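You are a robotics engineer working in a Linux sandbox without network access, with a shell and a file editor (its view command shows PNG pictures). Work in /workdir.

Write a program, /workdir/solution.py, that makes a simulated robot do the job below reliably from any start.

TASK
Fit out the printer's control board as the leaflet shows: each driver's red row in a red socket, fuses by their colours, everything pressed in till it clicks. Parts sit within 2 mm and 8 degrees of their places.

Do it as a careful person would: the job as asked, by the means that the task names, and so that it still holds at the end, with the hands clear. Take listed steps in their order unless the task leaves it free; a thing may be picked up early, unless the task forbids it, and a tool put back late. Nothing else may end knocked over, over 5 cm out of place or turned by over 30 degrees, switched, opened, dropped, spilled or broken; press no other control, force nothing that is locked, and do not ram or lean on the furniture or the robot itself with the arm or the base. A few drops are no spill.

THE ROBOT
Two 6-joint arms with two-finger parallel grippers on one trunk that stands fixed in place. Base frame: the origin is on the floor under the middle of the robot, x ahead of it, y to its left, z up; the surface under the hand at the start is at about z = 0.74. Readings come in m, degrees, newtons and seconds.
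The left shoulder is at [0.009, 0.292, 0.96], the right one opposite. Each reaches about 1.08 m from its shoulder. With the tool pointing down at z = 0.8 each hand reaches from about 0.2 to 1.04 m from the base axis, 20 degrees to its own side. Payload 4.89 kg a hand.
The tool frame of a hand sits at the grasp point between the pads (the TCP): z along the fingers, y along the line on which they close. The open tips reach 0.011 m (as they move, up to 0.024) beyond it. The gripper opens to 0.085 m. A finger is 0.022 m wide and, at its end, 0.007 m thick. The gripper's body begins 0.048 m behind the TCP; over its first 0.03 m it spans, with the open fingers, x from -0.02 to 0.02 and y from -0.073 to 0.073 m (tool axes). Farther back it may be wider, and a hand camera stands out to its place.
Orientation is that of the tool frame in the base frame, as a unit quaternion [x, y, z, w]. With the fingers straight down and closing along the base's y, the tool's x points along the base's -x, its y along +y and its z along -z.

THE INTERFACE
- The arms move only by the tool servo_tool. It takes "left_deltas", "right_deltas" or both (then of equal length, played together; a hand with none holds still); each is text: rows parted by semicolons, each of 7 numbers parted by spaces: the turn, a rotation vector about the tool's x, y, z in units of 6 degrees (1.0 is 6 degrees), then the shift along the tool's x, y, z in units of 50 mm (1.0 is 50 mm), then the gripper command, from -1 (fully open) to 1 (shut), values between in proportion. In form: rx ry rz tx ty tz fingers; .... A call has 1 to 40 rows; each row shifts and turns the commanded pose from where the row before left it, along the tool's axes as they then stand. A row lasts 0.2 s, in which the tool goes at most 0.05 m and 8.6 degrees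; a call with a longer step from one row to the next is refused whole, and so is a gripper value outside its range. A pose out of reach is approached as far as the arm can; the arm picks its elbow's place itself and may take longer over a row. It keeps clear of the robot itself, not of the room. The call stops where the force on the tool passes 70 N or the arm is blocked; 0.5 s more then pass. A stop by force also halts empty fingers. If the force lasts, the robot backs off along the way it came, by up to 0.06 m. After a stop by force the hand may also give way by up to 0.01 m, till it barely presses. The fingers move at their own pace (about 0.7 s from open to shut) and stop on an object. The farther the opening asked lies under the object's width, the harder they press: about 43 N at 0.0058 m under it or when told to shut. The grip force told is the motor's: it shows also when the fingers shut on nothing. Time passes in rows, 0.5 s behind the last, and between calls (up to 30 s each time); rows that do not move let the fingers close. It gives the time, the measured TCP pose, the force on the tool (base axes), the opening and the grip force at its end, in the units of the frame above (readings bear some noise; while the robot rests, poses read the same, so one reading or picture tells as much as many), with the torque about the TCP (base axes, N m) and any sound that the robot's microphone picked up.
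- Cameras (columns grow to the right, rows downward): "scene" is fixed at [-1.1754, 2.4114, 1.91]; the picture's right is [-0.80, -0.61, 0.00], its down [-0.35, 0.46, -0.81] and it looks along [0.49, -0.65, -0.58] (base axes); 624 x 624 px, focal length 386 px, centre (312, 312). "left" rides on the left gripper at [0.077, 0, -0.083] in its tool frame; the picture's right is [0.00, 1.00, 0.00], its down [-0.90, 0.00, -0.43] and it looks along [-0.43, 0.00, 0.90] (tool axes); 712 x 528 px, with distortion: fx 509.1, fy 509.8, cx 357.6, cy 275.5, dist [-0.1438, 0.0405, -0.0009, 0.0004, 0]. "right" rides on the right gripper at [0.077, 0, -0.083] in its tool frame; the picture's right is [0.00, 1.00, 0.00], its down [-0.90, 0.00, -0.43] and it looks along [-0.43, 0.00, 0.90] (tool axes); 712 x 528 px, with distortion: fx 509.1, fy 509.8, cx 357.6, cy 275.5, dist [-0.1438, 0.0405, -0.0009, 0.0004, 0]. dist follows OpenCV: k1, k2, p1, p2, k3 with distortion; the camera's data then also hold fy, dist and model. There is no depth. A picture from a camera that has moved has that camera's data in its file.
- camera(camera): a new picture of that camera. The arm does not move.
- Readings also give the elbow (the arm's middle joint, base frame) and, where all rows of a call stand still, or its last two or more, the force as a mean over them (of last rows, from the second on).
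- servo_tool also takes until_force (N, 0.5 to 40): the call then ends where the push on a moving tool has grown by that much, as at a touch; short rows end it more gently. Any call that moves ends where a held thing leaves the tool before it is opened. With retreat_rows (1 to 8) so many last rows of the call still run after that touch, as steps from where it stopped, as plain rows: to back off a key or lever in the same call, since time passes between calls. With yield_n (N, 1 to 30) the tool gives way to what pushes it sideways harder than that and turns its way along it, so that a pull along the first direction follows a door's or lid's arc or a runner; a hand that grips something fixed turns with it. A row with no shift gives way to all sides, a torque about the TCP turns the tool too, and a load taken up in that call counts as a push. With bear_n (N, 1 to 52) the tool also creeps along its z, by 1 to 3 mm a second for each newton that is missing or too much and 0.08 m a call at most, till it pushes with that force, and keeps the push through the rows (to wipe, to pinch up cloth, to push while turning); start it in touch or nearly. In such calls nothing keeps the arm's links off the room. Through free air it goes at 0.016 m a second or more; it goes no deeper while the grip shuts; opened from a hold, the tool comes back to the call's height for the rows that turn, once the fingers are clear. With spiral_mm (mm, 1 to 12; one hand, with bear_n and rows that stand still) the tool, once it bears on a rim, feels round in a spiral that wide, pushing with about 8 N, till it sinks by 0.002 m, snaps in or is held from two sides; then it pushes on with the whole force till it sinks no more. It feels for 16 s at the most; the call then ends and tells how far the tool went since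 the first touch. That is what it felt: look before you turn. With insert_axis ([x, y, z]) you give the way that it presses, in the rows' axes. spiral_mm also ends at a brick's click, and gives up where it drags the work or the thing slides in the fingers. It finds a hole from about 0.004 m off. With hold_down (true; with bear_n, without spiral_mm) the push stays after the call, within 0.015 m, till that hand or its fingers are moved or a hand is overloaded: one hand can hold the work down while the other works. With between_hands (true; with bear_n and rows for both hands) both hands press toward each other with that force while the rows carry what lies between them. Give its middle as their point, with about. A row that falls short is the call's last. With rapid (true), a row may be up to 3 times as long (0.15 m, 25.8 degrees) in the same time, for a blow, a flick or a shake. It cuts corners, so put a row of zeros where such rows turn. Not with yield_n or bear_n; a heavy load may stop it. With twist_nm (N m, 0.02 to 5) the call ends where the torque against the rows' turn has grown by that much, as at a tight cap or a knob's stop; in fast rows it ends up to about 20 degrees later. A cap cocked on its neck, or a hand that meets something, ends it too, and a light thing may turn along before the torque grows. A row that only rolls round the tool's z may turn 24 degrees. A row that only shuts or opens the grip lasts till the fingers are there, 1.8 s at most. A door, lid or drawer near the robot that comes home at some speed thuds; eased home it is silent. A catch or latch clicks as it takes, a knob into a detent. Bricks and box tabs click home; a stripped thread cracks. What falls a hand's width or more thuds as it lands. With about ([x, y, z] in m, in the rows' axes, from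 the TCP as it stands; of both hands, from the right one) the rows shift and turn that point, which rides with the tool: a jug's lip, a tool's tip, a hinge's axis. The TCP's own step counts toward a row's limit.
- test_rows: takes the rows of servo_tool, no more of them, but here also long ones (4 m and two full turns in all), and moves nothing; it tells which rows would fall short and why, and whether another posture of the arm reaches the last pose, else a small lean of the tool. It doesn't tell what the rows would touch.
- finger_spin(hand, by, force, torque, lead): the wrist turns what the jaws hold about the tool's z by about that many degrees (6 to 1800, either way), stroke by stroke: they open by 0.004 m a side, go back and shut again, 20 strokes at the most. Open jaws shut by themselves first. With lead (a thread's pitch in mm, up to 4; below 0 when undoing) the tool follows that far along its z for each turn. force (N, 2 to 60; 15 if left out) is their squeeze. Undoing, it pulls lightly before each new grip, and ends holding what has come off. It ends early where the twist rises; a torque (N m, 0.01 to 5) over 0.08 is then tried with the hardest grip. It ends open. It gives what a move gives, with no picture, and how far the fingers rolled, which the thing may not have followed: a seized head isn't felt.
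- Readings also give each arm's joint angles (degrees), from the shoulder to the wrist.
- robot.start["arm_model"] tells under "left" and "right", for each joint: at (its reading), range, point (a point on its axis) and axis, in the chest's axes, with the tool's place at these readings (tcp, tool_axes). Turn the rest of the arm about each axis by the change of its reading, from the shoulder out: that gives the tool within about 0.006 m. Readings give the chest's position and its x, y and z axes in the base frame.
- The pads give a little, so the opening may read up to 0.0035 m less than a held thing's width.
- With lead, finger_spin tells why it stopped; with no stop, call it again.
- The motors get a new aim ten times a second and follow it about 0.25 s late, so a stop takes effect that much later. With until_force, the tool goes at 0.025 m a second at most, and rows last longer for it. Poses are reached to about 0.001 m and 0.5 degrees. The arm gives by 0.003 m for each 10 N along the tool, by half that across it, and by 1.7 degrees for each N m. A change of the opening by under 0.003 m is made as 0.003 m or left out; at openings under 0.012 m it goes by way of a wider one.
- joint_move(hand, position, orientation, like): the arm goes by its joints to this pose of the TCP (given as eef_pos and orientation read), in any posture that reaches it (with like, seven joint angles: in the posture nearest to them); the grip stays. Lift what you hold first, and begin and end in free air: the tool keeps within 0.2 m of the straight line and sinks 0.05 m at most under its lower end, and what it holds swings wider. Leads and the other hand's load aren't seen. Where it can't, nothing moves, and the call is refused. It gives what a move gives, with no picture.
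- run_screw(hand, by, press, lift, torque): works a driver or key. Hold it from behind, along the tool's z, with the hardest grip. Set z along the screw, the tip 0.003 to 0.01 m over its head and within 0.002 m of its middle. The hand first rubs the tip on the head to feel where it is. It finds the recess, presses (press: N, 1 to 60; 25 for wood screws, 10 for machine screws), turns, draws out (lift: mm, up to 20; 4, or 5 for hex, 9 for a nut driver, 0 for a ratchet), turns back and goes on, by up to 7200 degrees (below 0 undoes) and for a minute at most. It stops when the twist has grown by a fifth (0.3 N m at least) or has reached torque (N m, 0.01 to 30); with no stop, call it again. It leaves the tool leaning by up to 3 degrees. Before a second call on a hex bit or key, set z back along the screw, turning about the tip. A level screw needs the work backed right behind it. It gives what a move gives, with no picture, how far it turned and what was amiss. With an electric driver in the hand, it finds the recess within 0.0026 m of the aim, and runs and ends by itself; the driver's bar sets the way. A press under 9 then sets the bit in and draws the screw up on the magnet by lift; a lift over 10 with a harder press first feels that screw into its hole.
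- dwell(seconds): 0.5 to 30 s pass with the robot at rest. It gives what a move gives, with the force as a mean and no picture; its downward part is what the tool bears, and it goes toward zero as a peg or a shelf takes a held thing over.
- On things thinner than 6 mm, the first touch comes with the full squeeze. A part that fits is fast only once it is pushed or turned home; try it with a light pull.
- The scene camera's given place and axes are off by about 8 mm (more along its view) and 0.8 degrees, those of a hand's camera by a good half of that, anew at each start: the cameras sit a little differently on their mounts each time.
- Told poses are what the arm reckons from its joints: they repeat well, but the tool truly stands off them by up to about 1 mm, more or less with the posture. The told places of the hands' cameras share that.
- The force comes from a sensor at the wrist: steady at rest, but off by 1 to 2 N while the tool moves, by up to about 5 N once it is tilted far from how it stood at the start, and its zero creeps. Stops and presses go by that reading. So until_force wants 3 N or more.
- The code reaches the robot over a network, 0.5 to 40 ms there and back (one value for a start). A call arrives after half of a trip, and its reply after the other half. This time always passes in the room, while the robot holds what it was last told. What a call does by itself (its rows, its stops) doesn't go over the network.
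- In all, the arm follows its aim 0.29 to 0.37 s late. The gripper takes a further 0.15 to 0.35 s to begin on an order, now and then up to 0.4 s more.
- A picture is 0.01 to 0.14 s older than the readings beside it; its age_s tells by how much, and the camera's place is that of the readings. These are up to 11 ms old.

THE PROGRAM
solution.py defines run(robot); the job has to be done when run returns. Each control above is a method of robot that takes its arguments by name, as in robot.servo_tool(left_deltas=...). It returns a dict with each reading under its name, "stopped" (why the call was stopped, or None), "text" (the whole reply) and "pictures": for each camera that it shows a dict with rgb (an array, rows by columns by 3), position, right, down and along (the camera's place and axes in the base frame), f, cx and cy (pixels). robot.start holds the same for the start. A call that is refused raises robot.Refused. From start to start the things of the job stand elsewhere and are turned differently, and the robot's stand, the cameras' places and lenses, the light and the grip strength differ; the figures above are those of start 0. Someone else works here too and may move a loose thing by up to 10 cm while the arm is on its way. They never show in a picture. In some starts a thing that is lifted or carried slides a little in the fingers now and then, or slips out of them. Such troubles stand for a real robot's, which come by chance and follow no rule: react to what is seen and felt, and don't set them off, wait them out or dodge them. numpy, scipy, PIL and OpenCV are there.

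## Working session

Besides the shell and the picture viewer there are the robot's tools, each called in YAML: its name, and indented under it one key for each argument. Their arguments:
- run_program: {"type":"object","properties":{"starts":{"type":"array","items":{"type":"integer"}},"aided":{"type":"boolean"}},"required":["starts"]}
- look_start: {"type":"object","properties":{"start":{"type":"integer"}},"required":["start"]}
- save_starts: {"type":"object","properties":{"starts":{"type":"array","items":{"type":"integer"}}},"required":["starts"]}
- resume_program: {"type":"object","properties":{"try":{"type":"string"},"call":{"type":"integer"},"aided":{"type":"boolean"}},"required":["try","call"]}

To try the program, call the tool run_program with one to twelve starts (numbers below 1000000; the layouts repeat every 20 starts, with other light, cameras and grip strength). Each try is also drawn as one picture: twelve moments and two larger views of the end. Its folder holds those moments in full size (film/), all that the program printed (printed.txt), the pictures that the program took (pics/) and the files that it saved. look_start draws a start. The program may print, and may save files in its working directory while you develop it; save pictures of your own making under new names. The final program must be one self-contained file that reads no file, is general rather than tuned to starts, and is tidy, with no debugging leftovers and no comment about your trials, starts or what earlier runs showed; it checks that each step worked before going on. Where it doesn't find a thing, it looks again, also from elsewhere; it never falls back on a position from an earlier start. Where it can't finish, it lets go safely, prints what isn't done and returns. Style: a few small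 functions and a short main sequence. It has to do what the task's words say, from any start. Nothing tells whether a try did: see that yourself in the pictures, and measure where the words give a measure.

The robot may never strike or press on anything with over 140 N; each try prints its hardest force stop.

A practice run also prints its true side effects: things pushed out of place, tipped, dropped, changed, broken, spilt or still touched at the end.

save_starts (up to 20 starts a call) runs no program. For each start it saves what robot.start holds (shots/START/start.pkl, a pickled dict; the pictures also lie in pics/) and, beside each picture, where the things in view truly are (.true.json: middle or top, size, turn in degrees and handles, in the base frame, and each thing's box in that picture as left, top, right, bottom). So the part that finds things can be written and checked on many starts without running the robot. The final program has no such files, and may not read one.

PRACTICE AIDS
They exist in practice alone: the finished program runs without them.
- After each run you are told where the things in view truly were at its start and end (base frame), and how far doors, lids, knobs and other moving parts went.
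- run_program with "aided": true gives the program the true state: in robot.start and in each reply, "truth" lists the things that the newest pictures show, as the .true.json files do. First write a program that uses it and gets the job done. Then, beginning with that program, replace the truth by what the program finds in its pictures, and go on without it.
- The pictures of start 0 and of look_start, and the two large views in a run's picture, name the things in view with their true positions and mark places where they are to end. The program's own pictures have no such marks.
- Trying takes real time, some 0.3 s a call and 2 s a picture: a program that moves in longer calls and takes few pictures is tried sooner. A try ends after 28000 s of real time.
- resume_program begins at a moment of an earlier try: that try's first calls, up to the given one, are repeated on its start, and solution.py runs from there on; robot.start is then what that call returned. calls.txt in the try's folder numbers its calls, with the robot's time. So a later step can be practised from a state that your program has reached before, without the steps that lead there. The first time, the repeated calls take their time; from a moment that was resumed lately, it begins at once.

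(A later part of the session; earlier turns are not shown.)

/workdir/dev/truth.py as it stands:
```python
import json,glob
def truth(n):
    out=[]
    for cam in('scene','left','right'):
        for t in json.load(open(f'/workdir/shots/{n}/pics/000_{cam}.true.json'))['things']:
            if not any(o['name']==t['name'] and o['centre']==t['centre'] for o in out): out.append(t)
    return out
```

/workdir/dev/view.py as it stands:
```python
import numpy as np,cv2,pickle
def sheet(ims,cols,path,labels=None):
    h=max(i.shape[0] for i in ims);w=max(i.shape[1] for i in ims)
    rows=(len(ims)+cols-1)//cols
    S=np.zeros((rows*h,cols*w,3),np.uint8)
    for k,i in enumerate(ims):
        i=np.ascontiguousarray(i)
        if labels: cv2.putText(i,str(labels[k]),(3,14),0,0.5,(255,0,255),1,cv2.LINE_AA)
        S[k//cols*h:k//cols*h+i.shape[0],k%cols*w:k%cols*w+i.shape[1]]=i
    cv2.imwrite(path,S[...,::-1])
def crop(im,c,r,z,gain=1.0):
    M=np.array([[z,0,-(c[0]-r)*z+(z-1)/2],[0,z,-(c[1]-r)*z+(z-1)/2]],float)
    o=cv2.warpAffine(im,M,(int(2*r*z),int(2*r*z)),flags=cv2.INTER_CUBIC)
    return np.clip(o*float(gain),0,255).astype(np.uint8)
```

```bash
cd /workdir && cat src/35_table.py src/40_arm.py
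```

```text
# ---------------------------------------------------------------- the table

class Table:
    """The table top. Its frame lies on the front edge, with x pointing away from the robot.

    The leaflet leans back from about BACK behind the edge, and clutter is taken to be TALL.
    """
    BACK, TALL, CELL = 0.41, 0.065, 2 * MM

    def __init__(self, views, board):
        centre, steps = np.r_[board.middle[:2], TABLE_Z], np.arange(-0.5, 0.5, 4 * MM)
        cells = plane(steps, steps)
        pale = np.sign(mosaic(views, centre + cells, [board], lambda view: (view.tint == 0) - 0.5))
        edges = []
        for yaw in bearing(centre) + np.arange(-50, 50, 0.5):
            profile = np.histogram(cells @ heading(yaw), steps[steps < 0], weights=pale)[0]
            rise = np.correlate(profile, np.repeat([-1, 1], 4))
            edges.append((rise.max(), yaw, steps[rise.argmax() + 4]))
        _, self.yaw, offset = max(edges)
        self.pose = pose(centre + offset * heading(self.yaw), turn(Z, self.yaw))
        front = apply(inverse(self.pose), centre + cells[pale > 0])
        self.ends = np.percentile(front[np.abs(front[:, 0] - 0.03) < 0.02, 1], [0.5, 99.5])
        self.back = max(self.BACK, apply(inverse(self.pose), board.corners)[:, 0].max())
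        self.cells = apply(self.pose, plane(np.arange(0, self.back, self.CELL), np.arange(-0.5, 0.5, self.CELL)))
        self.free = np.ones(self.cells.shape[:2])

    def holds(self, point):
        depth, side, _ = apply(inverse(self.pose), point)
        return 0 < depth < self.back and abs(side) < 0.5

    def map_clutter(self, views, scene):
        """Note the large coloured patches that no known thing accounts for."""
        coloured = np.uint8(mosaic(views, self.cells, scene, lambda view: view.tint > 1) > 0.6)
        clutter = cv2.morphologyEx(coloured, cv2.MORPH_OPEN, np.ones((7, 7)))
        self.free = np.minimum(cv2.distanceTransform(1 - clutter, cv2.DIST_L2, 3) * self.CELL, 1)

    def clearance(self, points):
        """How far the points keep above the table, its neighbours and the leaflet."""
        depth, side, height = apply(inverse(self.pose), points).T
        overhang = np.minimum(-depth, np.minimum(side - self.ends[0], self.ends[1] - side))
        return np.minimum(np.maximum(height, overhang - 5 * MM), self.back + 0.45 * height - depth).min()

    def from_clutter(self, points):
        """Each point's level distance from the nearest clutter."""
        depth, side, _ = apply(inverse(self.pose), points).T
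        index = np.clip(np.c_[depth, side + 0.5] // self.CELL, 0, np.array(self.free.shape) - 1).astype(int)
        return self.free[tuple(index.T)] + np.maximum(-depth, 0)

    def cluttered(self, points):
        return (self.from_clutter(points)[points[:, 2] < TABLE_Z + self.TALL] < 0.012).any()


def plane(xs, ys):
    return np.stack(np.broadcast_arrays(xs[:, None], ys, 0.0), -1)


def mosaic(views, cells, scene, image):
    """The mean of image(view) at each cell over the views that see it, and 0 where none does."""
    seen = np.array([view.sees(cells.reshape(-1, 3), scene).reshape(cells.shape[:2]) for view in views])
    values = [sample(np.float32(image(view)), view.project(cells)) for view in views]
    return (seen * values).sum(0) / np.maximum(seen.sum(0), 1)


def find_rack(views, table, scene):
    """The fuse rack, known by its three dark holders in a row, or None."""
    def darkness(view):
        grey = view.rgb.mean(2)
        return np.minimum(1 - grey / cv2.morphologyEx(grey, cv2.MORPH_CLOSE, np.ones((25, 25))), 0.5)

    dark = np.float32(mosaic(views, table.cells + 0.01 * Z, scene, darkness))
    steps, guesses = np.arange(-45, 46) * table.CELL, []
    for yaw in range(0, 180, 3):
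        across, along, _ = np.moveaxis(plane(steps, steps) @ turn(Z, yaw) / MM, -1, 0)
        stripes = [(np.abs(across) < 5) * np.select([np.abs(along - y) < 13, np.abs(along - y) < 26], [1.0, -1.0])
                   for y in RACK_Y]
        scores = sum(np.sqrt(np.maximum(cv2.filter2D(dark, -1, stripe, borderType=cv2.BORDER_CONSTANT), 0))
                     for stripe in stripes)
        _, score, _, (column, row) = cv2.minMaxLoc(scores)
        guesses.append((score, Thing(RACK, pose(table.cells[row, column], turn(Z, table.yaw + yaw)))))
    racks = [fit(views, guess, (0.01, 0.01, 2, 2, 2, 0.01), scene, (4, 3, 2))
             for guess in distinct([guess for _, guess in sorted(guesses, key=lambda guess: -guess[0])], 4)]
    rack = max(racks, key=lambda rack: edge_support(views, rack, scene))
    note("rack", show(rack), np.array([edge_support(views, r, scene) for r in racks]), np.sort([g[0] for g in guesses])[::-4][:5])  # DBG
    return rack if edge_support(views, rack, scene) > 0.25 else None


def likeness(views, thing, scene):
    """How well the thing explains the pictures: 1 or more for the right part at the right pose."""
    return edge_support(views, thing, scene) + 0.15 * min(colour_support(views, thing, scene) / thing.shape.area, 4.5)


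def recognise(views, part, spot, scene, freedom, floor=TABLE_Z):
    """(likeness, thing) for the part's pose near the spot that explains the views best."""
    found, rests = [(0, None)], [shifted(rest, floor * Z) for rest in part.rests]
    for guess in distinct(search(views[0], part, rests, spot, 4 if part is FAN_MOUNT else 15, scene), 8):
        if colour_support(views[:1], guess, scene) > 0.5 * part.area:
            thing = fit(views, guess, freedom, scene, (5, 3, 2))
            found.append((likeness(views, thing, scene), thing))
    return max(found, key=lambda pair: pair[0])


def find_parts(views, table, scene):
    """All loose parts that the pictures show."""
    found = []
    for part, view in product(PARTS, views):
        for spot in spots(view, part, TABLE_Z + 7 * MM):
            known = [thing for score, thing in found if score > 1]
            if table.holds(spot) and view.sees(spot[None], scene, 12)[0] and all(
                    thing.clearance(spot[None], 1) > 4 * MM for thing in known):
                found.append(recognise([view], part, spot, scene, (1, 1, 10, 2, 2, 0.5)))
    things = []
    for score, thing in sorted(found, key=lambda pair: -pair[0]):
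        if score > 0.75 and all(other.clearance(thing.middle[None], 1) > 4 * MM for other in things):
            things.append(thing)
            note("part", score, show(thing))  # DBG
    return things


# ---------------------------------------------------------------- the arm

class Arm:
    """One arm with its gripper and camera. held is the part in the fingers, in the tool's frame."""
    GIVE = 0.5 * MM

    def __init__(self, robot, side):
        self.robot, self.side = robot, side
        self.mount, self.clicks, self.held = np.zeros(6), 0, None
        self.read(robot.start)
        self.aim, self.opening = self.tool, self.gap
        self.lens = inverse(self.tool) @ told_pose(robot.start["pictures"][side])
        model = robot.start["arm_model"][side]
        points, sideways = np.array(model["point"]), np.array(model["axis"][1])
        self.base = points[0] + robot.start["chest position"]
        self.upper, self.fore = (np.linalg.norm(np.cross(points[k] - points[j], sideways)) for j, k in ((1, 3), (3, 4)))
        self.offset = (points[5] - points[0]) @ sideways
        self.hand = (model["tcp"] - points[5]) @ model["tool_axes"][2]
        self.wrist = (points[6] - points[5]) @ model["axis"][5] * -np.sign(self.offset)
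        self.limits = np.array(model["range"])[[0, 1, 3, 4, 5, 6]]

    def read(self, reply):
        self.reply = reply
        self.clicks += any(sound in str(reply.get("heard")) for sound in ("snap", "click"))
        self.tool = pose(reply[f"{self.side}_eef_pos"], Rotation.from_quat(reply[f"{self.side}_orientation"]).as_matrix())
        self.gap, self.force = reply[f"{self.side}_finger_gap"], np.array(reply[f"{self.side}_force"])

    def posture(self, T):
        """Joint angles for a tool pose (elbow up), the elbow and wrist points, and the reach to spare."""
        along = T[:3, 2]
        centre = T[:3, 3] - self.hand * along - self.base
        swing = bearing(centre) - np.degrees(np.arcsin(np.clip(self.offset / np.hypot(*centre[:2]), -1, 1)))
        ahead, sideways = heading(swing), heading(swing + 90)
        link = unit(np.cross(along, sideways))
        wrist = centre - self.wrist * link - self.offset * sideways
        length = np.linalg.norm(wrist)
        cosine = (length ** 2 - self.upper ** 2 - self.fore ** 2) / (2 * self.upper * self.fore)
        elbow = np.arccos(np.clip(cosine, -1, 1))
        shoulder = (np.arctan2(wrist @ ahead, wrist[2])
                    - np.arctan2(self.fore * np.sin(elbow), self.upper + self.fore * np.cos(elbow)))
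        joints = np.degrees([np.radians(swing), shoulder, elbow, shoulder + elbow + np.arctan2(link[2], link @ ahead),
                             np.arccos(along @ sideways), np.arctan2(-link @ T[:3, 1], -link @ T[:3, 0])])
        bend = self.upper * (np.sin(shoulder) * ahead + np.cos(shoulder) * Z)
        points = self.base + [bend, wrist, wrist + self.offset * sideways, centre]
        return joints, points, self.upper + self.fore - length

    def reaches(self, T, spare=4 * MM):
        joints, _, left = self.posture(T)
        within = (joints > self.limits[:, 0] + (5, 5, -2, 5, 5, 3)) & (joints < self.limits[:, 1] - (5, 5, 15, 5, 5, 3))
        return left > spare and within.all() and 22 < joints[4] < 158

    def between(self, A, B, step):
        """Poses after A up to B on a straight line, rolling the way that the last joint can."""
        rolls = [self.posture(T)[0][5] for T in (A, B)]
        count = int(max(distance(A, B) / step, swivel(A, B) / 7.5, abs(rolls[1] - rolls[0]) / 19)) + 1
        while True:
            poses = []
            for t in np.arange(1, count + 1) / count:
                along = unit((1 - t) * A[:3, 2] + t * B[:3, 2])
                T = pose((1 - t) * A[:3, 3] + t * B[:3, 3], axes(along, np.cross(along, [0.3, 0.5, 0.8])))
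                roll = self.posture(T)[0][5] - (1 - t) * rolls[0] - t * rolls[1]
                poses.append(T @ pose(rotation=turn(Z, roll)))
            if max(map(swivel, [A] + poses, poses)) < 8.3:
                return poses
            count = int(count * 1.15) + 1

    def play(self, poses, **options):
        """Lead the tool through closely spaced poses. Tells whether it got to the end."""
        for first in range(0, len(poses), 40):
            rows = []
            for T in poses[first:first + 40]:
                T = shifted(T, (T - self.aim)[:3, 3].round(4) - (T - self.aim)[:3, 3])
                step, self.aim = inverse(self.aim) @ T, T
                rows.append([*Rotation.from_matrix(step[:3, :3]).as_rotvec(degrees=True) / 6, *step[:3, 3] / 0.05,
                             np.clip(1 - self.opening / 0.0425, -1, 1)])
            text = "; ".join(" ".join(f"{value:.5f}" for value in row) for row in rows)
            self.read(self.robot.servo_tool(**{f"{self.side}_deltas": text}, **options))
            if self.reply["stopped"]:
                self.aim = self.abreast(self.aim)
            if distance(self.aim, self.tool) > 2 * MM or swivel(self.aim, self.tool) > 1:
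                self.aim = self.tool
            self.check_grip()
            if self.reply["stopped"]:
                return False
        return True

    def abreast(self, T):
        """The pose, at the tool's height."""
        return shifted(T, (self.tool - T)[2, 3] * Z)

    def check_grip(self):
        if self.held and (self.gap < 2 * MM or "left the tool" in str(self.reply["stopped"])):
            self.held = None
            raise Trouble("it is not in the fingers")

    def move(self, target, step=0.03, **options):
        return self.play(self.between(self.aim, target, step), **options)

    def bear(self, force):
        """Push straight down with that force. The aim is left as far below the tool as the arm gives."""
        aim = self.aim
        self.play([aim] * 4, bear_n=force, insert_axis=[-float(value) for value in aim[2, :3]])
        self.aim = shifted(self.abreast(aim), -self.GIVE * force * Z)

    def jaws(self, opening):
        self.opening = opening
        self.play([self.aim])
        self.wait()

    def wait(self, seconds=0.5):
        self.read(self.robot.dwell(seconds=seconds))
        self.check_grip()

    def look(self):
        self.wait()
        return View(self.robot.camera(camera=self.side)["pictures"][self.side], self.mount, self.lens, self.gap)
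```

```bash
cd /workdir && cat src/50_bench.py src/60_plan.py
```

```text
# ---------------------------------------------------------------- the bench

DOWN = axes(-Z, -X)


class Bench:
    """The working arm, and what it knows of the table and the things on it."""

    def __init__(self, arm, board=None):
        self.arm, self.board = arm, board
        self.table = self.rack = self.way_back = None
        self.loose = []

    def scene(self, without=None):
        return [thing for thing in (self.board, self.rack, *self.loose) if thing and thing is not without]

    def raised(self, T):
        """The pose, lifted if need be till the hand passes over everything. A part is carried no higher than it must."""
        points, floor = hand_at(T, 0.03).corners, SAFE_Z
        if self.arm.held:
            points = np.r_[points, apply(T, self.arm.held.corners)]
            outside = np.abs(apply(inverse(self.board.pose), points)[:, :2]) - BOARD.size[:2] / 2
            apart = np.minimum(np.linalg.norm(np.maximum(outside, 0), axis=1), self.table.from_clutter(points))
            floor = np.clip(SAFE_Z + 0.06 - apart, LOW_Z, SAFE_Z)
        overhang = np.maximum(-apply(inverse(self.table.pose), points)[:, 0] - 0.01, 0) if self.table else 0
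        return shifted(T, max((floor - 2.5 * overhang - points[:, 2]).max(), 0) * Z)

    def travel(self, T):
        """Go up, and across to above the pose."""
        arm = self.arm
        start, end = self.raised(arm.aim), self.raised(T)
        centre = (start[:3, 3] + end[:3, 3]) / 2 - arm.base
        home = pose([*(arm.base + 0.7 * heading(bearing(centre)))[:2], SAFE_Z + 0.04], turn(Z, bearing(centre)) @ DOWN)
        for stops in ([start, end], [start, home, end]):
            path = [self.raised(P) for A, B in zip(stops, stops[1:]) for P in arm.between(A, B, 0.018 if arm.held else 0.028)]
            if all(arm.reaches(P, 0) for P in path):
                break
        path = [P for A, B in zip([start] + path, path) for P in ([B] if distance(A, B) < 0.045 else arm.between(A, B, 0.03))]
        if not arm.play(arm.between(arm.aim, start, 0.015) + path):
            raise Trouble(f"the way was blocked: {arm.reply['stopped']}")

    def look_from(self, target, options):
        """A view from the cheapest of the (cost, pose) options that the hand can take, if possible a clear one."""
        arm, around = self.arm, target + 0.012 * np.array([X, -X, Y, -Y])

        def hidden(T):
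            eye = apply(T, arm.lens[:3, 3])
            return target[2] < TABLE_Z + 0.03 and self.board.cast(eye, unit(around - eye))[1].any()

        for _, T in sorted(options, key=lambda option: option[0] + 100 * hidden(option[1])):
            if arm.reaches(T, 0.01) and (not self.table or self.table.clearance(hand_at(T, 0.085).corners) > 0.01):
                arm.opening = 0.085
                self.travel(T)
                return arm.look()
        raise Trouble("there is no view of the place")

    def look_at(self, target, away, earlier=()):
        """A view of the target from about that far away: from above, or else unlike the earlier views."""
        arm, options = self.arm, []
        for yaw, pitch in product(range(0, 360, 15), range(-20, 51, 10)):
            R = turn(Z, yaw) @ turn(Y, pitch) @ DOWN
            line = R @ arm.lens[:3, :3] @ unit([0, -0.1, 1])
            T = pose(target - away * line - R @ arm.lens[:3, 3], R)
            T = shifted(T, line * distance(T, self.raised(T)) / line[2])
            news = [2 * min(angle(line, target - view.camera[:3, 3]), 35) + 0.4 * min(swivel(T, view.tool), 90)
                    for view in earlier]
            options.append((angle(line, -Z) + 0.15 * swivel(T, arm.aim) - min(news, default=0), T))
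        return self.look_from(target, options)

    def look_twice(self, target, away):
        """A view from above and one from beside it. The hand does not turn between them, so the arm errs alike."""
        first, T = self.look_at(target, away), self.arm.aim
        return [first, self.look_from(target, [(0, shifted(T, side * away * T[:3, 1])) for side in (-0.45, 0.45)])]

    def look_around(self, target, away, count):
        views = []
        while len(views) < count:
            views.append(self.look_at(target, away, views))
        return views


def choose_arm(robot):
    """Look for the board with both hands. The nearer arm is to work, and the other makes room."""
    arms = [Arm(robot, side) for side in ("left", "right")]
    ahead = (arms[0].tool + arms[1].tool)[:3, 3] / 2 + 0.28 * X
    for aside, arm in product((0, -0.3, 0.3), arms):
        place = arm.aim[:3, 3]
        arm.move(pose(place, turn(Z, bearing(ahead + aside * Y - place)) @ turn(Y, -20) @ DOWN))
        if board := find_board(arm.look(), BOARD):
            worker, idle = sorted(arms, key=lambda arm: np.linalg.norm(arm.base - board.middle))
            outward = 25 * np.sign(idle.base[1])
            idle.move(pose(idle.base + 0.45 * heading(outward) + 0.16 * Z, turn(Z, outward) @ DOWN))
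            return Bench(worker, board)
    raise Trouble("the board is not to be seen")


def calibrate(bench):
    """Correct the camera's mount so that four views from different sides agree about the board."""
    tried, sightings = [], []
    while len(sightings) < 4:
        if len(tried) == 12:
            raise Trouble("the board does not show clearly")
        tried.append(bench.look_at(bench.board.pose[:3, 3], 0.25, tried))
        if board := find_board(tried[-1], bench.board.shape):
            sightings = [(view, seen) for view, seen in sightings if distance(seen.pose, board.pose) < 0.025]
            sightings.append((tried[-1], board))
            bench.board = board
    bench.board = agree(sightings)


def survey(bench, aside=0.0):
    """Map the table, and find the rack and the loose parts."""
    places = [(0.1, 0.27), (0.1, 0), (0.1, -0.27), (0.31, -0.27), (0.31, 0), (0.31, 0.27)]
    views = [bench.look_at(apply(bench.table.pose, np.array([depth, side + aside, 0])), 0.33) for depth, side in places]
    bench.table, bench.rack = Table(views, bench.board), None
    bench.loose = find_parts(views, bench.table, [bench.board])
    bench.rack = find_rack(views, bench.table, bench.scene())
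    bench.table.map_clutter(views, bench.scene())
    keep("scene", *bench.scene(), table=vars(bench.table))  # DBG


def find_table(bench):
    """Look along the robot's side of the board for the table's front edge."""
    centre = np.r_[bench.board.middle[:2], TABLE_Z]
    ahead, left = heading(bearing(centre)), heading(bearing(centre) + 90)
    views = [bench.look_at(centre - 0.2 * ahead + side * left, 0.36) for side in (0.15, -0.15)]
    bench.table = Table(views, bench.board)


def locate_board(bench):
    """Find the board anew: it may have been moved."""
    for away, aside in ((0.3, 0), (0.42, 0), (0.42, 0.15), (0.42, -0.15)):
        view = bench.look_at(bench.board.middle + aside * bench.table.pose[:3, 1], away)
        if board := find_board(view, bench.board.shape):
            bench.board = levelled(board)
            bench.board = fit(bench.look_twice(board.pose[:3, 3], 0.25), bench.board, (0.05, 0.05, 2, 3, 3, 0.3))
            return
    raise Trouble("the board is not to be seen")


# ---------------------------------------------------------------- planning

@dataclass
class Carry:
    """One way to carry a part: the tool's pose in the part's frame, the width held, and where the part goes."""
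    cost: float
    grip: np.ndarray = None
    width: float = 0.0
    goal: Thing = None

    @property
    def opening(self):
        return max(self.width + 7 * MM, 13 * MM)


def handles(thing, goal, seating):
    """(cost, closing axis, centre, width, lowest) for the holds that suit both poses, in the part's frame."""
    part, up = thing.shape, goal.pose[2, :3]
    found = [(0.5 * rank + 3 * closing[2], closing, height * MM * Z, width * MM, lowest)
             for rank, (closing, height, width, lowest) in enumerate(part.handles) if not seating or lowest is not None]
    if not seating and angle(up, thing.pose[2, :3]) < 10:
        for degrees in (15, 30, 45, 60, 75, 105, 120, 135, 150, 165):
            closing = turn(up, degrees) @ unit(np.cross(up, np.eye(3)[np.abs(up).argmin()]))
            low, high = np.sort(part.corners @ closing)[[0, -1]]
            found.append((8, closing, part.middle + closing * ((low + high) / 2 - part.middle @ closing), high - low, None))
    return [handle for handle in found if max(abs(handle[1] @ up), abs(handle[1] @ thing.pose[2, :3])) < 0.45]


def grips(thing, goal, seating):
    """The carries, cheapest first, whose fingertips keep off what the part rests on now and at the goal."""
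    ups, found = [thing.pose[2, :3], goal.pose[2, :3]], []
    for base_cost, closing, centre, width, lowest in handles(thing, goal, seating):
        floors = [(up, (thing.shape.corners @ up).min() + 1.2 * MM) for up in ups]
        floors += [] if lowest is None else [(Z, lowest * MM)]
        tips = np.array(list(product((-0.011, 0.011), (-width / 2 - 0.011, width / 2 + 0.011), (0,))))
        for degrees in range(-24, 25, 3) if seating else range(-78, 79, 3):
            along = turn(closing, degrees) @ unit(closing * (closing @ ups[1]) - ups[1])
            tilt = angle(along, -ups[0])
            if tilt > 79:
                continue
            frame, tip = axes(along, np.cross(closing, along)), centre + 7 * MM * along
            for up, level in floors * 4:
                away = up - closing * (closing @ up)
                tip = tip + away / (away @ up) * max(level - ((tip + tips @ frame.T) @ up).min(), 0)
            x, _, z = (centre - tip) @ frame / MM
            on_pad = min(11 - abs(x), -z, 5)
            cost = base_cost + (tilt / 45) ** 2 + (degrees / (14 if seating else 45)) ** 2 + 0.4 * (5 - on_pad)
            grip = pose(tip - fingertip(width) * along, frame)
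            if on_pad > 0.3:
                found += [Carry(cost, grip @ pose(rotation=turn(Z, roll)), width, goal) for roll in (0, 180)]
    return sorted(found, key=lambda carry: carry.cost)


def hindrance(bench, tool, gap, scene):
    """A cost for having the hand there: infinite if it cannot be, 0 with plenty of room."""
    arm, hand = bench.arm, hand_at(tool, gap)
    if not (arm.reaches(tool) and arm.reaches(bench.raised(tool), 0)):
        return np.inf
    if min(bench.table.clearance(hand.points), hand.room(scene, MM)) < 0.7 * MM:
        return np.inf
    tight = 1 - hand.at(shifted(tool, 4 * MM * Z)).room(scene, 5 * MM) / (5 * MM)
    return 6 * tight ** 2 + 6 * bench.table.cluttered(hand.points) + 2 * (not arm.reaches(tool, 15 * MM))


def best_carry(bench, thing, goal, scene, seating=False, limit=np.inf):
    """The cheapest carry of the thing to the goal that costs less than the limit."""
    best = Carry(limit)
    for carry in grips(thing, goal, seating):
        if carry.cost >= best.cost:
            break
        for end in (thing, goal):
            if carry.cost < best.cost:
                tool = end.pose @ carry.grip
                carry.cost += hindrance(bench, tool, carry.opening, scene)
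            if carry.cost < best.cost and any(hand_at(shifted(tool, up * MM * Z), carry.opening).room([end], MM) < 0.7 * MM
                                              for up in (0, 5, 10)):
                carry.cost = np.inf
        best = min(best, carry, key=lambda carry: carry.cost)
    return best if best.goal else Carry(np.inf)


def find_station(bench, scene):
    """A pose on the table near its edge, with free room around, where the hand can come in nearly level."""
    table, options = bench.table, []
    level = pose((-0.016, 0, 0.02), turn(Y, -76) @ DOWN)
    for side, yaw in product(np.arange(table.ends[0] + 0.07, table.ends[1] - 0.07, 0.015), (0, -15, 15, -30, 30)):
        station = table.pose @ pose((0.068 - abs(yaw) * 0.6 * MM, side, 0), turn(Z, yaw))
        room = min(thing.clearance(station[None, :3, 3], 0.07) for thing in scene)
        if room > 0.03 and bench.arm.reaches(station @ level, 0.01):
            options.append((40 * (0.07 - room) + abs(yaw) / 30 + 2 * abs(side), station))
    options.sort(key=lambda option: option[0])
    for _, station in options:
        if hindrance(bench, station @ level, 0.03, scene) == 0:
            return station
    raise Trouble("there is no free place near the table's edge")


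def seated(board, seat):
    """The seat's part in each way that it may sit on the board."""
    return [Thing(seat.part, board.pose @ pose(np.array(seat.place) * MM, turn(Z, yaw)))
            for yaw in ((0,) if seat.part.keyed else (0, 180))]


def plan(bench, thing, seat, regrasp=5):
    """The next carry on the cheapest way to the seat, by way of up to two stops, and whether it is the last."""
    scene = bench.scene(thing)

    def onward(start, ends, limit=np.inf):
        best = Carry(limit)
        for rest_of_way, end in sorted(ends, key=lambda pair: pair[0]):
            carry = best_carry(bench, start, end, scene, rest_of_way == 0, best.cost - rest_of_way)
            carry.cost += rest_of_way
            best = min(best, carry, key=lambda carry: carry.cost)
        return best if best.goal else Carry(np.inf)

    ends = seats = [(0, goal) for goal in seated(bench.board, seat)]
    best = onward(thing, seats)
    if best.cost > 2 * regrasp and thing.shape is not FAN_MOUNT:
        station = find_station(bench, scene)
        stops = [thing.at(station @ pose(rotation=turn(Z, yaw)) @ rest)
                 for rest in thing.shape.rests for yaw in range(0, 360, 90)]
        for _ in range(2):
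            ends = [(onward(stop, ends, best.cost - regrasp).cost + regrasp, stop) for stop in stops]
            ends = [(cost, stop) for cost, stop in ends if cost < best.cost]
            best = min(best, onward(thing, ends, best.cost), key=lambda carry: carry.cost)
    if not best.goal:
        raise Trouble("there is no way to take hold of it")
    return best, any(best.goal is goal for _, goal in seats)
```

```bash
cd /workdir && cat src/70_act.py src/90_main.py; cat dev/mk.sh; cat dev/trace.py
```

```text
# ---------------------------------------------------------------- handling

def inspect(bench, thing):
    """The loose part as two close views show it."""
    views, part = bench.look_twice(thing.middle, 0.2), thing.shape
    bench.loose.remove(thing)
    scene = bench.scene(bench.rack)
    near = sorted(spots(views[0], part, thing.middle[2]), key=lambda spot: np.linalg.norm(spot - thing.middle))
    spot = near[0] if near and np.linalg.norm(near[0] - thing.middle) < 0.04 else thing.middle
    propped = bench.rack and bench.rack.clearance(spot[None], 1) < part.radius
    if propped:
        tries = [((12, 12, 15, 4, 4, 3), TABLE_Z + lift * MM) for lift in (1, 3, 6)]
    else:
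        tries = [((0.3, 0.3, 15, 4, 4, 1), TABLE_Z)]
    score, seen = max((recognise(views, part, spot, scene, *how) for how in tries), key=lambda pair: pair[0])
    note("inspect", score, seen and show(seen), seen and (seen.middle - thing.middle) * 1e3); keep("inspect", seen, score=score)  # DBG
    if score < 0.8:
        raise Trouble("it is not where it was")
    height = seen.corners[:, 2].min() - TABLE_Z
    if height < 0 or not propped:
        seen = seen.at(shifted(seen.pose, -height * Z))
    bench.loose.insert(0, seen)
    return seen


def lower(arm, target, force=4):
    """Go down to the target, ever more slowly, till something is touched. Tells the height that is left."""
    near = shifted(target, min(8 * MM, (arm.aim - target)[2, 3]) * Z)
    arm.play(arm.between(arm.aim, near, 5 * MM) + arm.between(near, target, MM), until_force=force)
    note("lower", (arm.tool - target)[:3, 3] * 1e3, arm.force, arm.reply["stopped"] and arm.reply["stopped"][:80])  # DBG
    return (arm.tool - target)[2, 3] if arm.reply["stopped"] else 0.0


def rise(bench):
    """Go straight up to the travelling height, slowly at first."""
    arm = bench.arm
    clear = shifted(arm.aim, 0.012 * Z)
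    arm.play(arm.between(arm.aim, clear, 4 * MM) + arm.between(clear, bench.raised(clear), 0.015))


def take(bench, thing, carry):
    """Close the fingers on the part and lift it."""
    arm, tool = bench.arm, thing.pose @ carry.grip
    arm.opening = carry.opening
    bench.travel(tool)
    if lower(arm, tool) > 2.5 * MM:
        raise Trouble("the fingers met something above it")
    arm.jaws(0)
    note("closed", arm.gap * 1e3, carry.width * 1e3, arm.force, (arm.tool - tool)[:3, 3] * 1e3, arm.reply[arm.side + '_finger_force'])  # DBG
    bench.loose.remove(thing)
    miss = (inverse(arm.tool) @ tool)[:3, 3] * (1, 0, 1)
    arm.held, bench.way_back = thing.at(shifted(inverse(carry.grip), miss)), replace(carry, goal=thing)
    arm.check_grip()
    rise(bench)


def let_go(bench, opening):
    bench.arm.held = None
    bench.arm.jaws(opening)
    rise(bench)


def set_down(bench, carry):
    """Put the held part on the table at the carry's goal."""
    tool = carry.goal.pose @ inverse(bench.arm.held.pose)
    bench.travel(tool)
    if lower(bench.arm, shifted(tool, -3 * MM * Z)) > 12 * MM:
        raise Trouble("something is in the way on the table")
    let_go(bench, carry.opening)
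    bench.loose.insert(0, carry.goal)


def slid(view, gripped, scene):
    """The held part, wherever it has slid or pivoted to between the pads."""
    guesses = [gripped.at(nudged(gripped.pose, np.r_[np.radians(pivot) * view.tool[:3, 1], view.tool[:3, :3] @ shift], gripped.middle))
               for pivot in range(-30, 31, 10) for shift in product(np.arange(-6, 7, 3) * MM, (0,), np.arange(-4, 9, 4) * MM)]
    guesses.sort(key=lambda guess: -colour_support([view], guess, scene))
    fits = [fit([view], guess, (0.3, 3, 0.3, 2, 0.3, 2), scene, frame=view.tool[:3, :3]) for guess in [gripped] + guesses[:8]]
    return max(fits, key=lambda thing: likeness([view], thing, scene) - swivel(thing.pose, gripped.pose) / 200)


def sight(bench, carry):
    """Correct the held part's pose in the fingers, and the board's pose, from a new picture.

    One picture tells little about the part's distance and tilt, so these stay as they were unless it has slid.
    """
    view, board = bench.arm.look(), levelled(bench.board)
    gripped = bench.arm.held.at(view.tool @ bench.arm.held.pose)
    line = axes(gripped.middle - view.camera[:3, 3], view.tool[:3, 0])
    held = fit([view], gripped, (0.2, 0.2, 0.3, 0.4, 0.3, 0.1), [board], frame=line)
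    if np.linalg.norm(held.middle - gripped.middle) > 1.6 * MM or edge_support([view], held, [board]) < 0.45:
        note("has slid?", (held.middle - gripped.middle) @ line * 1e3, edge_support([view], held, [board]))  # DBG
        held = slid(view, gripped, [board])
    board = fit([view], board, (0.1, 0.1, 0.5, 1.5, 1.5, 0.7), [held])
    note("sight held", (held.middle - gripped.middle) @ view.tool[:3, :3] * 1e3, Rotation.from_matrix(held.pose[:3, :3] @ gripped.pose[:3, :3].T).as_rotvec(degrees=True) @ view.tool[:3, :3], edge_support([view], held, [board]), "board", (board.middle - bench.board.middle) * 1e3, round(board.pose[2, 3] * 1e3, 1), bearing(board.pose[:3, 0]) - bearing(bench.board.pose[:3, 0]), edge_support([view], board, [held])); keep("sight", held, board, gripped)  # DBG
    if edge_support([view], board, [held]) < 0.3:
        raise Trouble("the board is not where it was")
    bench.arm.held, bench.board = held.at(inverse(view.tool) @ held.pose), board
    if edge_support([view], held, [board]) < 0.35 or swivel(bench.arm.held.pose, inverse(carry.grip)) > 12:
        raise Trouble("it has shifted in the fingers")
    flipped = held.at(held.pose @ pose(rotation=turn(Z, 180)))
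    if held.shape.keyed and likeness([view], flipped, [board]) > likeness([view], held, [board]) + 0.05:
        raise Trouble("it is the wrong way round")


def steer(arm, target, tolerance):
    """Hop till the held part stands right over its place: the arm ignores steps under a millimetre."""
    aim, corners = target, arm.held.corners
    for _ in range(6):
        arm.play(arm.between(arm.aim, shifted(aim, 3 * MM * Z), 4 * MM) + [aim])
        error = np.linalg.norm((apply(target, corners) - apply(arm.tool, corners))[:, :2], axis=1).max()
        note("steer", error * 1e3, step_to(target, arm.tool, target[:3, 3]) * [57.3, 57.3, 57.3, 1e3, 1e3, 1e3])  # DBG
        if error < tolerance:
            break
        aim = nudged(arm.aim, 0.7 * step_to(target, arm.tool, target[:3, 3]), target[:3, 3])


def feel(arm, above, tolerance):
    """Bring the held part straight down from that pose till it touches."""
    steer(arm, above, tolerance)
    lower(arm, shifted(arm.aim, -12 * MM * Z), 5)


def correct_distance(arm, height):
    """The held part stands on a rim that it seemed to be this high above: correct that along the line of sight."""
    line = arm.held.middle - arm.lens[:3, 3]
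    if abs(height) < 3.5 * MM:
        arm.held = arm.held.at(shifted(arm.held.pose, -height * line / (line @ arm.tool[2, :3])))


def press(arm, clicks):
    """Push straight down ever harder, till it clicks or slips aside. Tells if there are more clicks than given."""
    start = arm.tool
    for force in (16, 24, 32, 40, 46, 52, 52):
        arm.bear(force)
        note("press", force, arm.tool[:3, 3] * 1e3, arm.force, arm.reply.get("heard"))  # DBG
        if arm.clicks > clicks:
            arm.bear(force)
        if arm.clicks > clicks or np.linalg.norm((arm.tool - start)[:2, 3]) > 2.5 * MM:
            break
    arm.bear(2)
    return arm.clicks > clicks


def press_on_top(bench, thing, clicks):
    """Press a part that sticks in its socket with the shut fingers."""
    arm, top = bench.arm, apply(thing.pose, thing.shape.high[:, 2].max() * Z)
    tools = [pose(top - fingertip(0) * along, axes(along, arm.aim[:3, 0])) for along in (-Z, arm.aim[:3, 2])]
    tool = min(tools, key=lambda tool: hindrance(bench, shifted(tool, 2 * MM * Z), 0, [bench.board]) == np.inf)
    arm.jaws(0)
    bench.travel(tool)
    lower(arm, shifted(tool, -2 * MM * Z))
    clicked = press(arm, clicks)
    rise(bench)
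    return clicked


def insert(bench, seat, carry):
    """Lead the held part into its seat and press it home. Tells whether it clicked."""
    arm, home, clicks = bench.arm, inverse(bench.board.pose) @ carry.goal.pose, bench.arm.clicks

    def over(height, aside=(0, 0, 0)):
        shift = bench.board.pose[:3, :3] @ (aside + (seat.depth + height) * Z) * MM
        return shifted(bench.board.pose @ home, shift) @ inverse(arm.held.pose)

    def height():
        return (arm.tool - over(0))[2, 3]

    def state(tag):  # DBG
        d = inverse(bench.board.pose @ home) @ arm.tool @ arm.held.pose  # DBG
        tr = [t for t in arm.reply.get('truth', []) if np.linalg.norm(np.array(t['centre']) - apply(bench.board.pose @ home, seat.part.middle)) < 0.015 and 'unit' not in t['name']]  # DBG
        note(tag, (d[:3, 3] * 1e3 - seat.depth * Z) * (np.sign(home[0, 0]), np.sign(home[0, 0]), 1), Rotation.from_matrix(d[:3, :3]).as_rotvec(degrees=True), arm.force, round(arm.gap * 1e3, 1), arm.reply.get('heard'), [(t['centre'], t['yaw'], t['tilt']) for t in tr])  # DBG
    bench.travel(over(0))
    sight(bench, carry)
    lower(arm, over(9))
    if seat.rim:
        sight(bench, carry)
        feel(arm, over(3.5, seat.rim), 0.9 * MM)
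        state("rim")  # DBG
        correct_distance(arm, height())
        arm.move(over(9), 4 * MM)
    for aside in (0 * X, 0 * X, X, -X, Y, -Y):
        sight(bench, carry)
        feel(arm, over(3.5, aside), 0.45 * MM)
        state("touch")  # DBG
        arm.bear(6)
        state("bear")  # DBG
        if height() > (0.8 if seat.rim else -3) * MM:
            correct_distance(arm, height())
        elif press(arm, clicks):
            break
        else:
            sight(bench, carry)
            if height() < -3 * MM:
                break
        arm.move(over(9), 4 * MM)
    else:
        raise Trouble("it does not go in")
    state("pressed")  # DBG
    let_go(bench, carry.opening)
    thing = carry.goal.at(bench.board.pose @ home)
    bench.board = with_part(bench.board, thing)
    return arm.clicks > clicks or press_on_top(bench, thing, clicks)


def with_part(board, thing):
    """The board with a seated part as a piece of it."""
    ranges = apply(inverse(board.pose) @ thing.pose, np.stack([thing.shape.low, thing.shape.high], 1)) / MM
    return Thing(Shape(board.shape.boxes + [(box[0], *new.T) for box, new in zip(thing.shape.boxes, ranges)]), board.pose)


# ---------------------------------------------------------------- the job

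def empty_hand(bench):
    """Lift the hand, and put what it holds back where it was taken from."""
    rise(bench)
    if bench.arm.held:
        set_down(bench, bench.way_back)


def fit_part(bench, seat):
    """Bring a part to the seat, carry by carry, and take stock anew after each mishap."""
    mishaps, stale = 0, False
    for _ in range(16):
        try:
            if stale:
                empty_hand(bench)
                locate_board(bench)
                survey(bench, 0.06 * (mishaps % 3 - 1))
                stale = False
            checkpoint(bench, seat)  # DBG
            things = [thing for thing in bench.loose if thing.shape is seat.part]
            if not things:
                raise Trouble("it is not to be seen")
            thing = inspect(bench, things[0])
            carry, last = plan(bench, thing, seat)
            note('plan', carry.cost, carry.width * 1e3, angle((thing.pose @ carry.grip)[:3, 2], -Z), angle((carry.goal.pose @ carry.grip)[:3, 2], -Z), show(carry.goal))  # DBG
            take(bench, thing, carry)
            if last:
                return insert(bench, seat, carry)
            set_down(bench, carry)
        except Trouble as trouble:
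            print(f"{seat.part.name}: {trouble}")
            mishaps, stale = mishaps + 1, True
            if mishaps > 3:
                break
    empty_hand(bench)
    return False


def fit_all(bench, seats):
    for done, seat in enumerate(seats):
        if not fit_part(bench, seat):
            print("Not done:", seat.part.name)
    bench.look_around(bench.board.pose[:3, 3], 0.27, 2)  # DBG
    print("Finished.")


def run(robot):
    bench = choose_arm(robot)
    find_table(bench)
    calibrate(bench)
    survey(bench)
    fit_all(bench, SEATS)
#!/bin/bash
# mk.sh [experiment.py] | mk.sh -r RUN CALL 'seat indices (python expr, optional)'
cd /workdir
if [ "$1" = "-r" ]; then
python3 - "$2" "$3" "${4:-None}" > /tmp/exp.py <<'P'
import sys,pickle,glob,base64,zlib
S=pickle.load(open(glob.glob(f'/workdir/runs/{sys.argv[1]}*')[0]+'/trace.pkl','rb'))['states'][int(sys.argv[2])]
print(f'''def run(robot):
    import base64, zlib
    S = pickle.loads(zlib.decompress(base64.b64decode({base64.b64encode(zlib.compress(pickle.dumps(S)))!r})))
    fit_all(restore(robot, S), [SEATS[k] for k in {sys.argv[3]} or range(S["seat"], 12)])''')
P
set -- /tmp/exp.py
fi
cat src/[0-9]*.py $1 dev/trace.py > solution.py
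python3 -c "import ast;ast.parse(open('solution.py').read())"


# ---------------------------------------------------------------- development only
import pickle, time, traceback
np.set_printoptions(precision=2, suppress=True, linewidth=170)
_LOG = dict(calls=[], views=[], notes=[])
_print = print
def print(*a):
    _print(f"[{len(_LOG['calls'])}]", *[round(float(x), 3) if isinstance(x, (float, np.floating)) else x for x in a], flush=True); note(*a)
def note(*a):
    with open('notes.txt', 'a') as f: _print(f"[{len(_LOG['calls'])}]", *[round(float(x), 3) if isinstance(x, (float, np.floating)) else x for x in a], file=f)
def show(th): return f"{getattr(th.shape,'name','thing')} {th.middle*1e3} tilt {angle(th.pose[:3,2],Z):.1f} xz {th.pose[2,0]:.2f} yz {th.pose[2,1]:.2f} yaw {bearing(th.pose[:3,2 if abs(th.pose[2,2])<.7 else 0]):.1f} low {th.corners[:,2].min()*1e3-740:.1f}"
def keep(tag, *things, **more):
    _LOG['notes'].append((len(_LOG['calls']), tag, [(getattr(t.shape, 'name', None), t.shape.boxes, t.pose) for t in things if t], more))
class _Robot:
    def __init__(self, robot): self._r = robot; self.start = robot.start; self.Refused = robot.Refused
    def __getattr__(self, name):
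        def call(**k):
            r = getattr(self._r, name)(**k)
            _LOG['calls'].append((name, k, {a: b for a, b in r.items() if a != 'pictures'}))
            return r
        return call
_view = View.__init__
def _init(self, picture, mount, lens, gap):
    _view(self, picture, mount, lens, gap); self.n = len(_LOG['calls'])
    _LOG['views'].append(dict(n=self.n, mount=mount, lens=lens, gap=gap))
View.__init__ = _init
_run = run
def run(robot):
    t = time.process_time()
    try: _run(_Robot(robot))
    finally:
        _LOG['start'] = {a: b for a, b in robot.start.items() if a != 'pictures'}
        pickle.dump(_LOG, open('trace.pkl', 'wb')); print('cpu', time.process_time() - t)
def checkpoint(bench, seat):
    import copy
    pack = lambda t: t and (getattr(t.shape, 'name', None), t.shape.boxes, t.pose)
    _LOG.setdefault('states', {})[len(_LOG['calls'])] = copy.deepcopy(dict(seat=SEATS.index(seat), board=pack(bench.board), rack=pack(bench.rack), loose=[pack(t) for t in bench.loose],
        table={k: v for k, v in vars(bench.table).items() if k != 'cells'}, arm={k: v for k, v in vars(bench.arm).items() if k not in ('robot', 'reply')}))
    note('== checkpoint', seat.part.name)
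def restore(robot, S):
    by = {p.name: p for p in PARTS}; unpack = lambda t: t and Thing(by.get(t[0]) or Shape(t[1]), t[2])
    arm = Arm.__new__(Arm); vars(arm).update(S['arm']); arm.robot = robot; arm.reply = robot and robot.start
    bench = Bench(arm, unpack(S['board'])); bench.rack = unpack(S['rack']); bench.loose = [unpack(t) for t in S['loose']]
    bench.table = Table.__new__(Table); vars(bench.table).update(S['table'])
    return bench
```

```bash
cd /workdir; ls; ls runs | tail -30; cat dev/lib.py dev/fake.py dev/plantest.py
```

```text
bak
dev
notes.txt
pics
runs
shots
solution.py
src
start0
v
002_start0
003_start0
004_start18
005_start5
006_start18
007_start0
008_start0
009_start0
009_start5
010_start0
010_start5
011_start0
012_start0
013_start0
014_start0
015_start0
016_start0
017_start0
018_start0
019_start2
019_start7
020_start2
020_start5
020_start7
020_start9
import glob,sys,pickle,time,json
sys.path.insert(0,'/workdir/dev')
_src=''.join(open(f).read() for f in sorted(glob.glob('/workdir/src/[0-9]*.py')))
open('/tmp/sol_cat.py','w').write(_src)
exec(compile(_src,'/tmp/sol_cat.py','exec'))
from view import sheet,crop
from truth import truth
np.set_printoptions(precision=3,suppress=True,linewidth=170)
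CAM=pose([0.077,0,-0.083],axes(np.array([-0.43,0,0.9028]),Y))
def mkview(p,mount,gap=0.085,lens=CAM):
    v=View(p,mount,lens,gap);v.raw=p['rgb'];return v
def overlay(v,things,z=2,c=None,r=None,gain=None,scene=(),fingers=False):
    im=np.clip(v.rgb*(gain or 170),0,255).astype(np.uint8)
    if c is None: o=np.zeros(2);im=cv2.resize(im,None,fx=z,fy=z,interpolation=cv2.INTER_CUBIC if z>=1 else cv2.INTER_AREA)
    else: o=np.array(c)-r;im=crop(im,c,r,z)
    for th in list(things)+[v.fingers]*fingers:
        P=th.shape.outline[0] if th is v.fingers else find_edges(v,th,2,[s for s in scene if s is not th])[0]
        for u in (v.project(apply(th.pose,P))-o)*z+(z-1)/2:
            if 0<=u[0]<im.shape[1]-1 and 0<=u[1]<im.shape[0]-1: im[int(round(u[1])),int(round(u[0]))]=(0,255,255) if th is v.fingers else (255,0,255)
    return im
PAL=np.array([(200,200,200),(0,0,0),(255,0,0),(255,140,0),(255,255,0),(0,200,0),(0,80,255)],np.uint8)
def show(th): return f"{getattr(th.shape,'name','thing')} {th.middle*1e3} tilt {angle(th.pose[:3,2],Z):.1f} xz {th.pose[2,0]:.2f} yz {th.pose[2,1]:.2f} yaw {bearing(th.pose[:3,2 if abs(th.pose[2,2])<.7 else 0]):.1f} low {th.corners[:,2].min()*1e3-740:.1f}"
VERBOSE=[False]
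def note(*a):
    if VERBOSE[0]: print(*[round(float(x), 3) if isinstance(x, (float, np.floating)) else x for x in a])
def keep(*a,**k): pass
class Run:
    def __init__(s,name):
        s.dir=glob.glob(f'/workdir/runs/{name}*')[0];s.log=pickle.load(open(s.dir+'/trace.pkl','rb'));s.calls=s.log['calls'];s.ns=[v['n'] for v in s.log['views']]
        s.start=int(s.dir.split('start')[1].split('_')[0])
    def view(s,n,mount=None):
        v=[v for v in s.log['views'] if v['n']==n][0];f=sorted([f for f in glob.glob(s.dir+'/pics/*.png') if '/000_' not in f],key=lambda f:int(f.split('/')[-1].split('_')[0]))[s.ns.index(n)]
        p=json.load(open(f[:-3]+'json'));p['rgb']=cv2.imread(f)[...,::-1].copy()
        w=mkview(p,v['mount'] if mount is None else mount,v['gap'],v['lens']);w.n=n;return w
    def things(s,tag,before=10**9):
        n=[n for n in s.log['notes'] if n[1]==tag and n[0]<=before][-1];by={p.name:p for p in PARTS}
        return [Thing(by.get(nm) or Shape(b),T) for nm,b,T in n[2]]
class FakeRobot:
    def __init__(s,n): s.start=pickle.load(open(f'/workdir/shots/{n}/start.pkl','rb'))
def fake_arm(n,side=None):
    arm=Arm(FakeRobot(n),side or ('left' if n%20 in(5,14) else 'right'))
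    def play(poses,**k):
        arm.aim=arm.tool=poses[-1]; arm.rows+=len(poses); arm.path+=poses; return True
    arm.play=play; arm.rows=0; arm.path=[]
    class V: pass
    def look():
        v=V(); v.tool=arm.tool; v.camera=arm.tool@arm.lens; return v
    arm.look=look
    return arm
def true_board(n):
    b=[t for t in truth(n) if t['name']=='control unit'][0]
    return Thing(BOARD,pose([*b['centre'][:2],TABLE_Z+BOARD_HEIGHT],turn(Z,b['yaw'])))
exec(open('dev/lib.py').read()); exec(open('dev/fake.py').read())
def load(n,S):
    bp,rp,loose,tv=S; by={p.name:p for p in PARTS}
    b=Bench(fake_arm(n),Thing(BOARD,bp)); b.rack=Thing(RACK,rp); b.loose=[Thing(by[k],T) for k,T in loose]
    b.table=Table.__new__(Table); vars(b.table).update(tv); return b
def simulate(b,verbose=True):
    res=[]
    for seat in SEATS:
        c=[t for t in b.loose if t.shape is seat.part]
        if not c: continue
        th=c[0]; line=f"{seat.part.name:11} {th.middle[:2].round(2)}"; t=time.time()
        for k in range(5):
            try: carry,last=plan(b,th,seat)
            except Trouble as e: line+=f" FAIL {e}"; b.loose.remove(th); res.append(None); break
            A,B=th.pose@carry.grip,carry.goal.pose@carry.grip
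            line+=f" | c{carry.cost:.1f} w{carry.width*1e3:.0f} {angle(A[:3,2],-Z):.0f}>{angle(B[:3,2],-Z):.0f}"
            b.loose.remove(th)
            if last:
                local=apply(inverse(b.board.pose)@carry.goal.pose,np.stack([seat.part.low,seat.part.high],1))/MM
                b.board=Thing(Shape(b.board.shape.boxes+[(box[0],*r.T) for box,r in zip(seat.part.boxes,local)]),b.board.pose); res.append(k+1); break
            th=carry.goal; b.loose.append(th); line+=f" @{th.middle[1]:.2f}"
        if verbose or not res[-1]: print(line,f"{time.time()-t:.1f}s")
    return res
if __name__=='__main__':
    for n,S in pickle.load(open('/tmp/scenes.pkl','rb')).items(): print(n); simulate(load(n,S))
```

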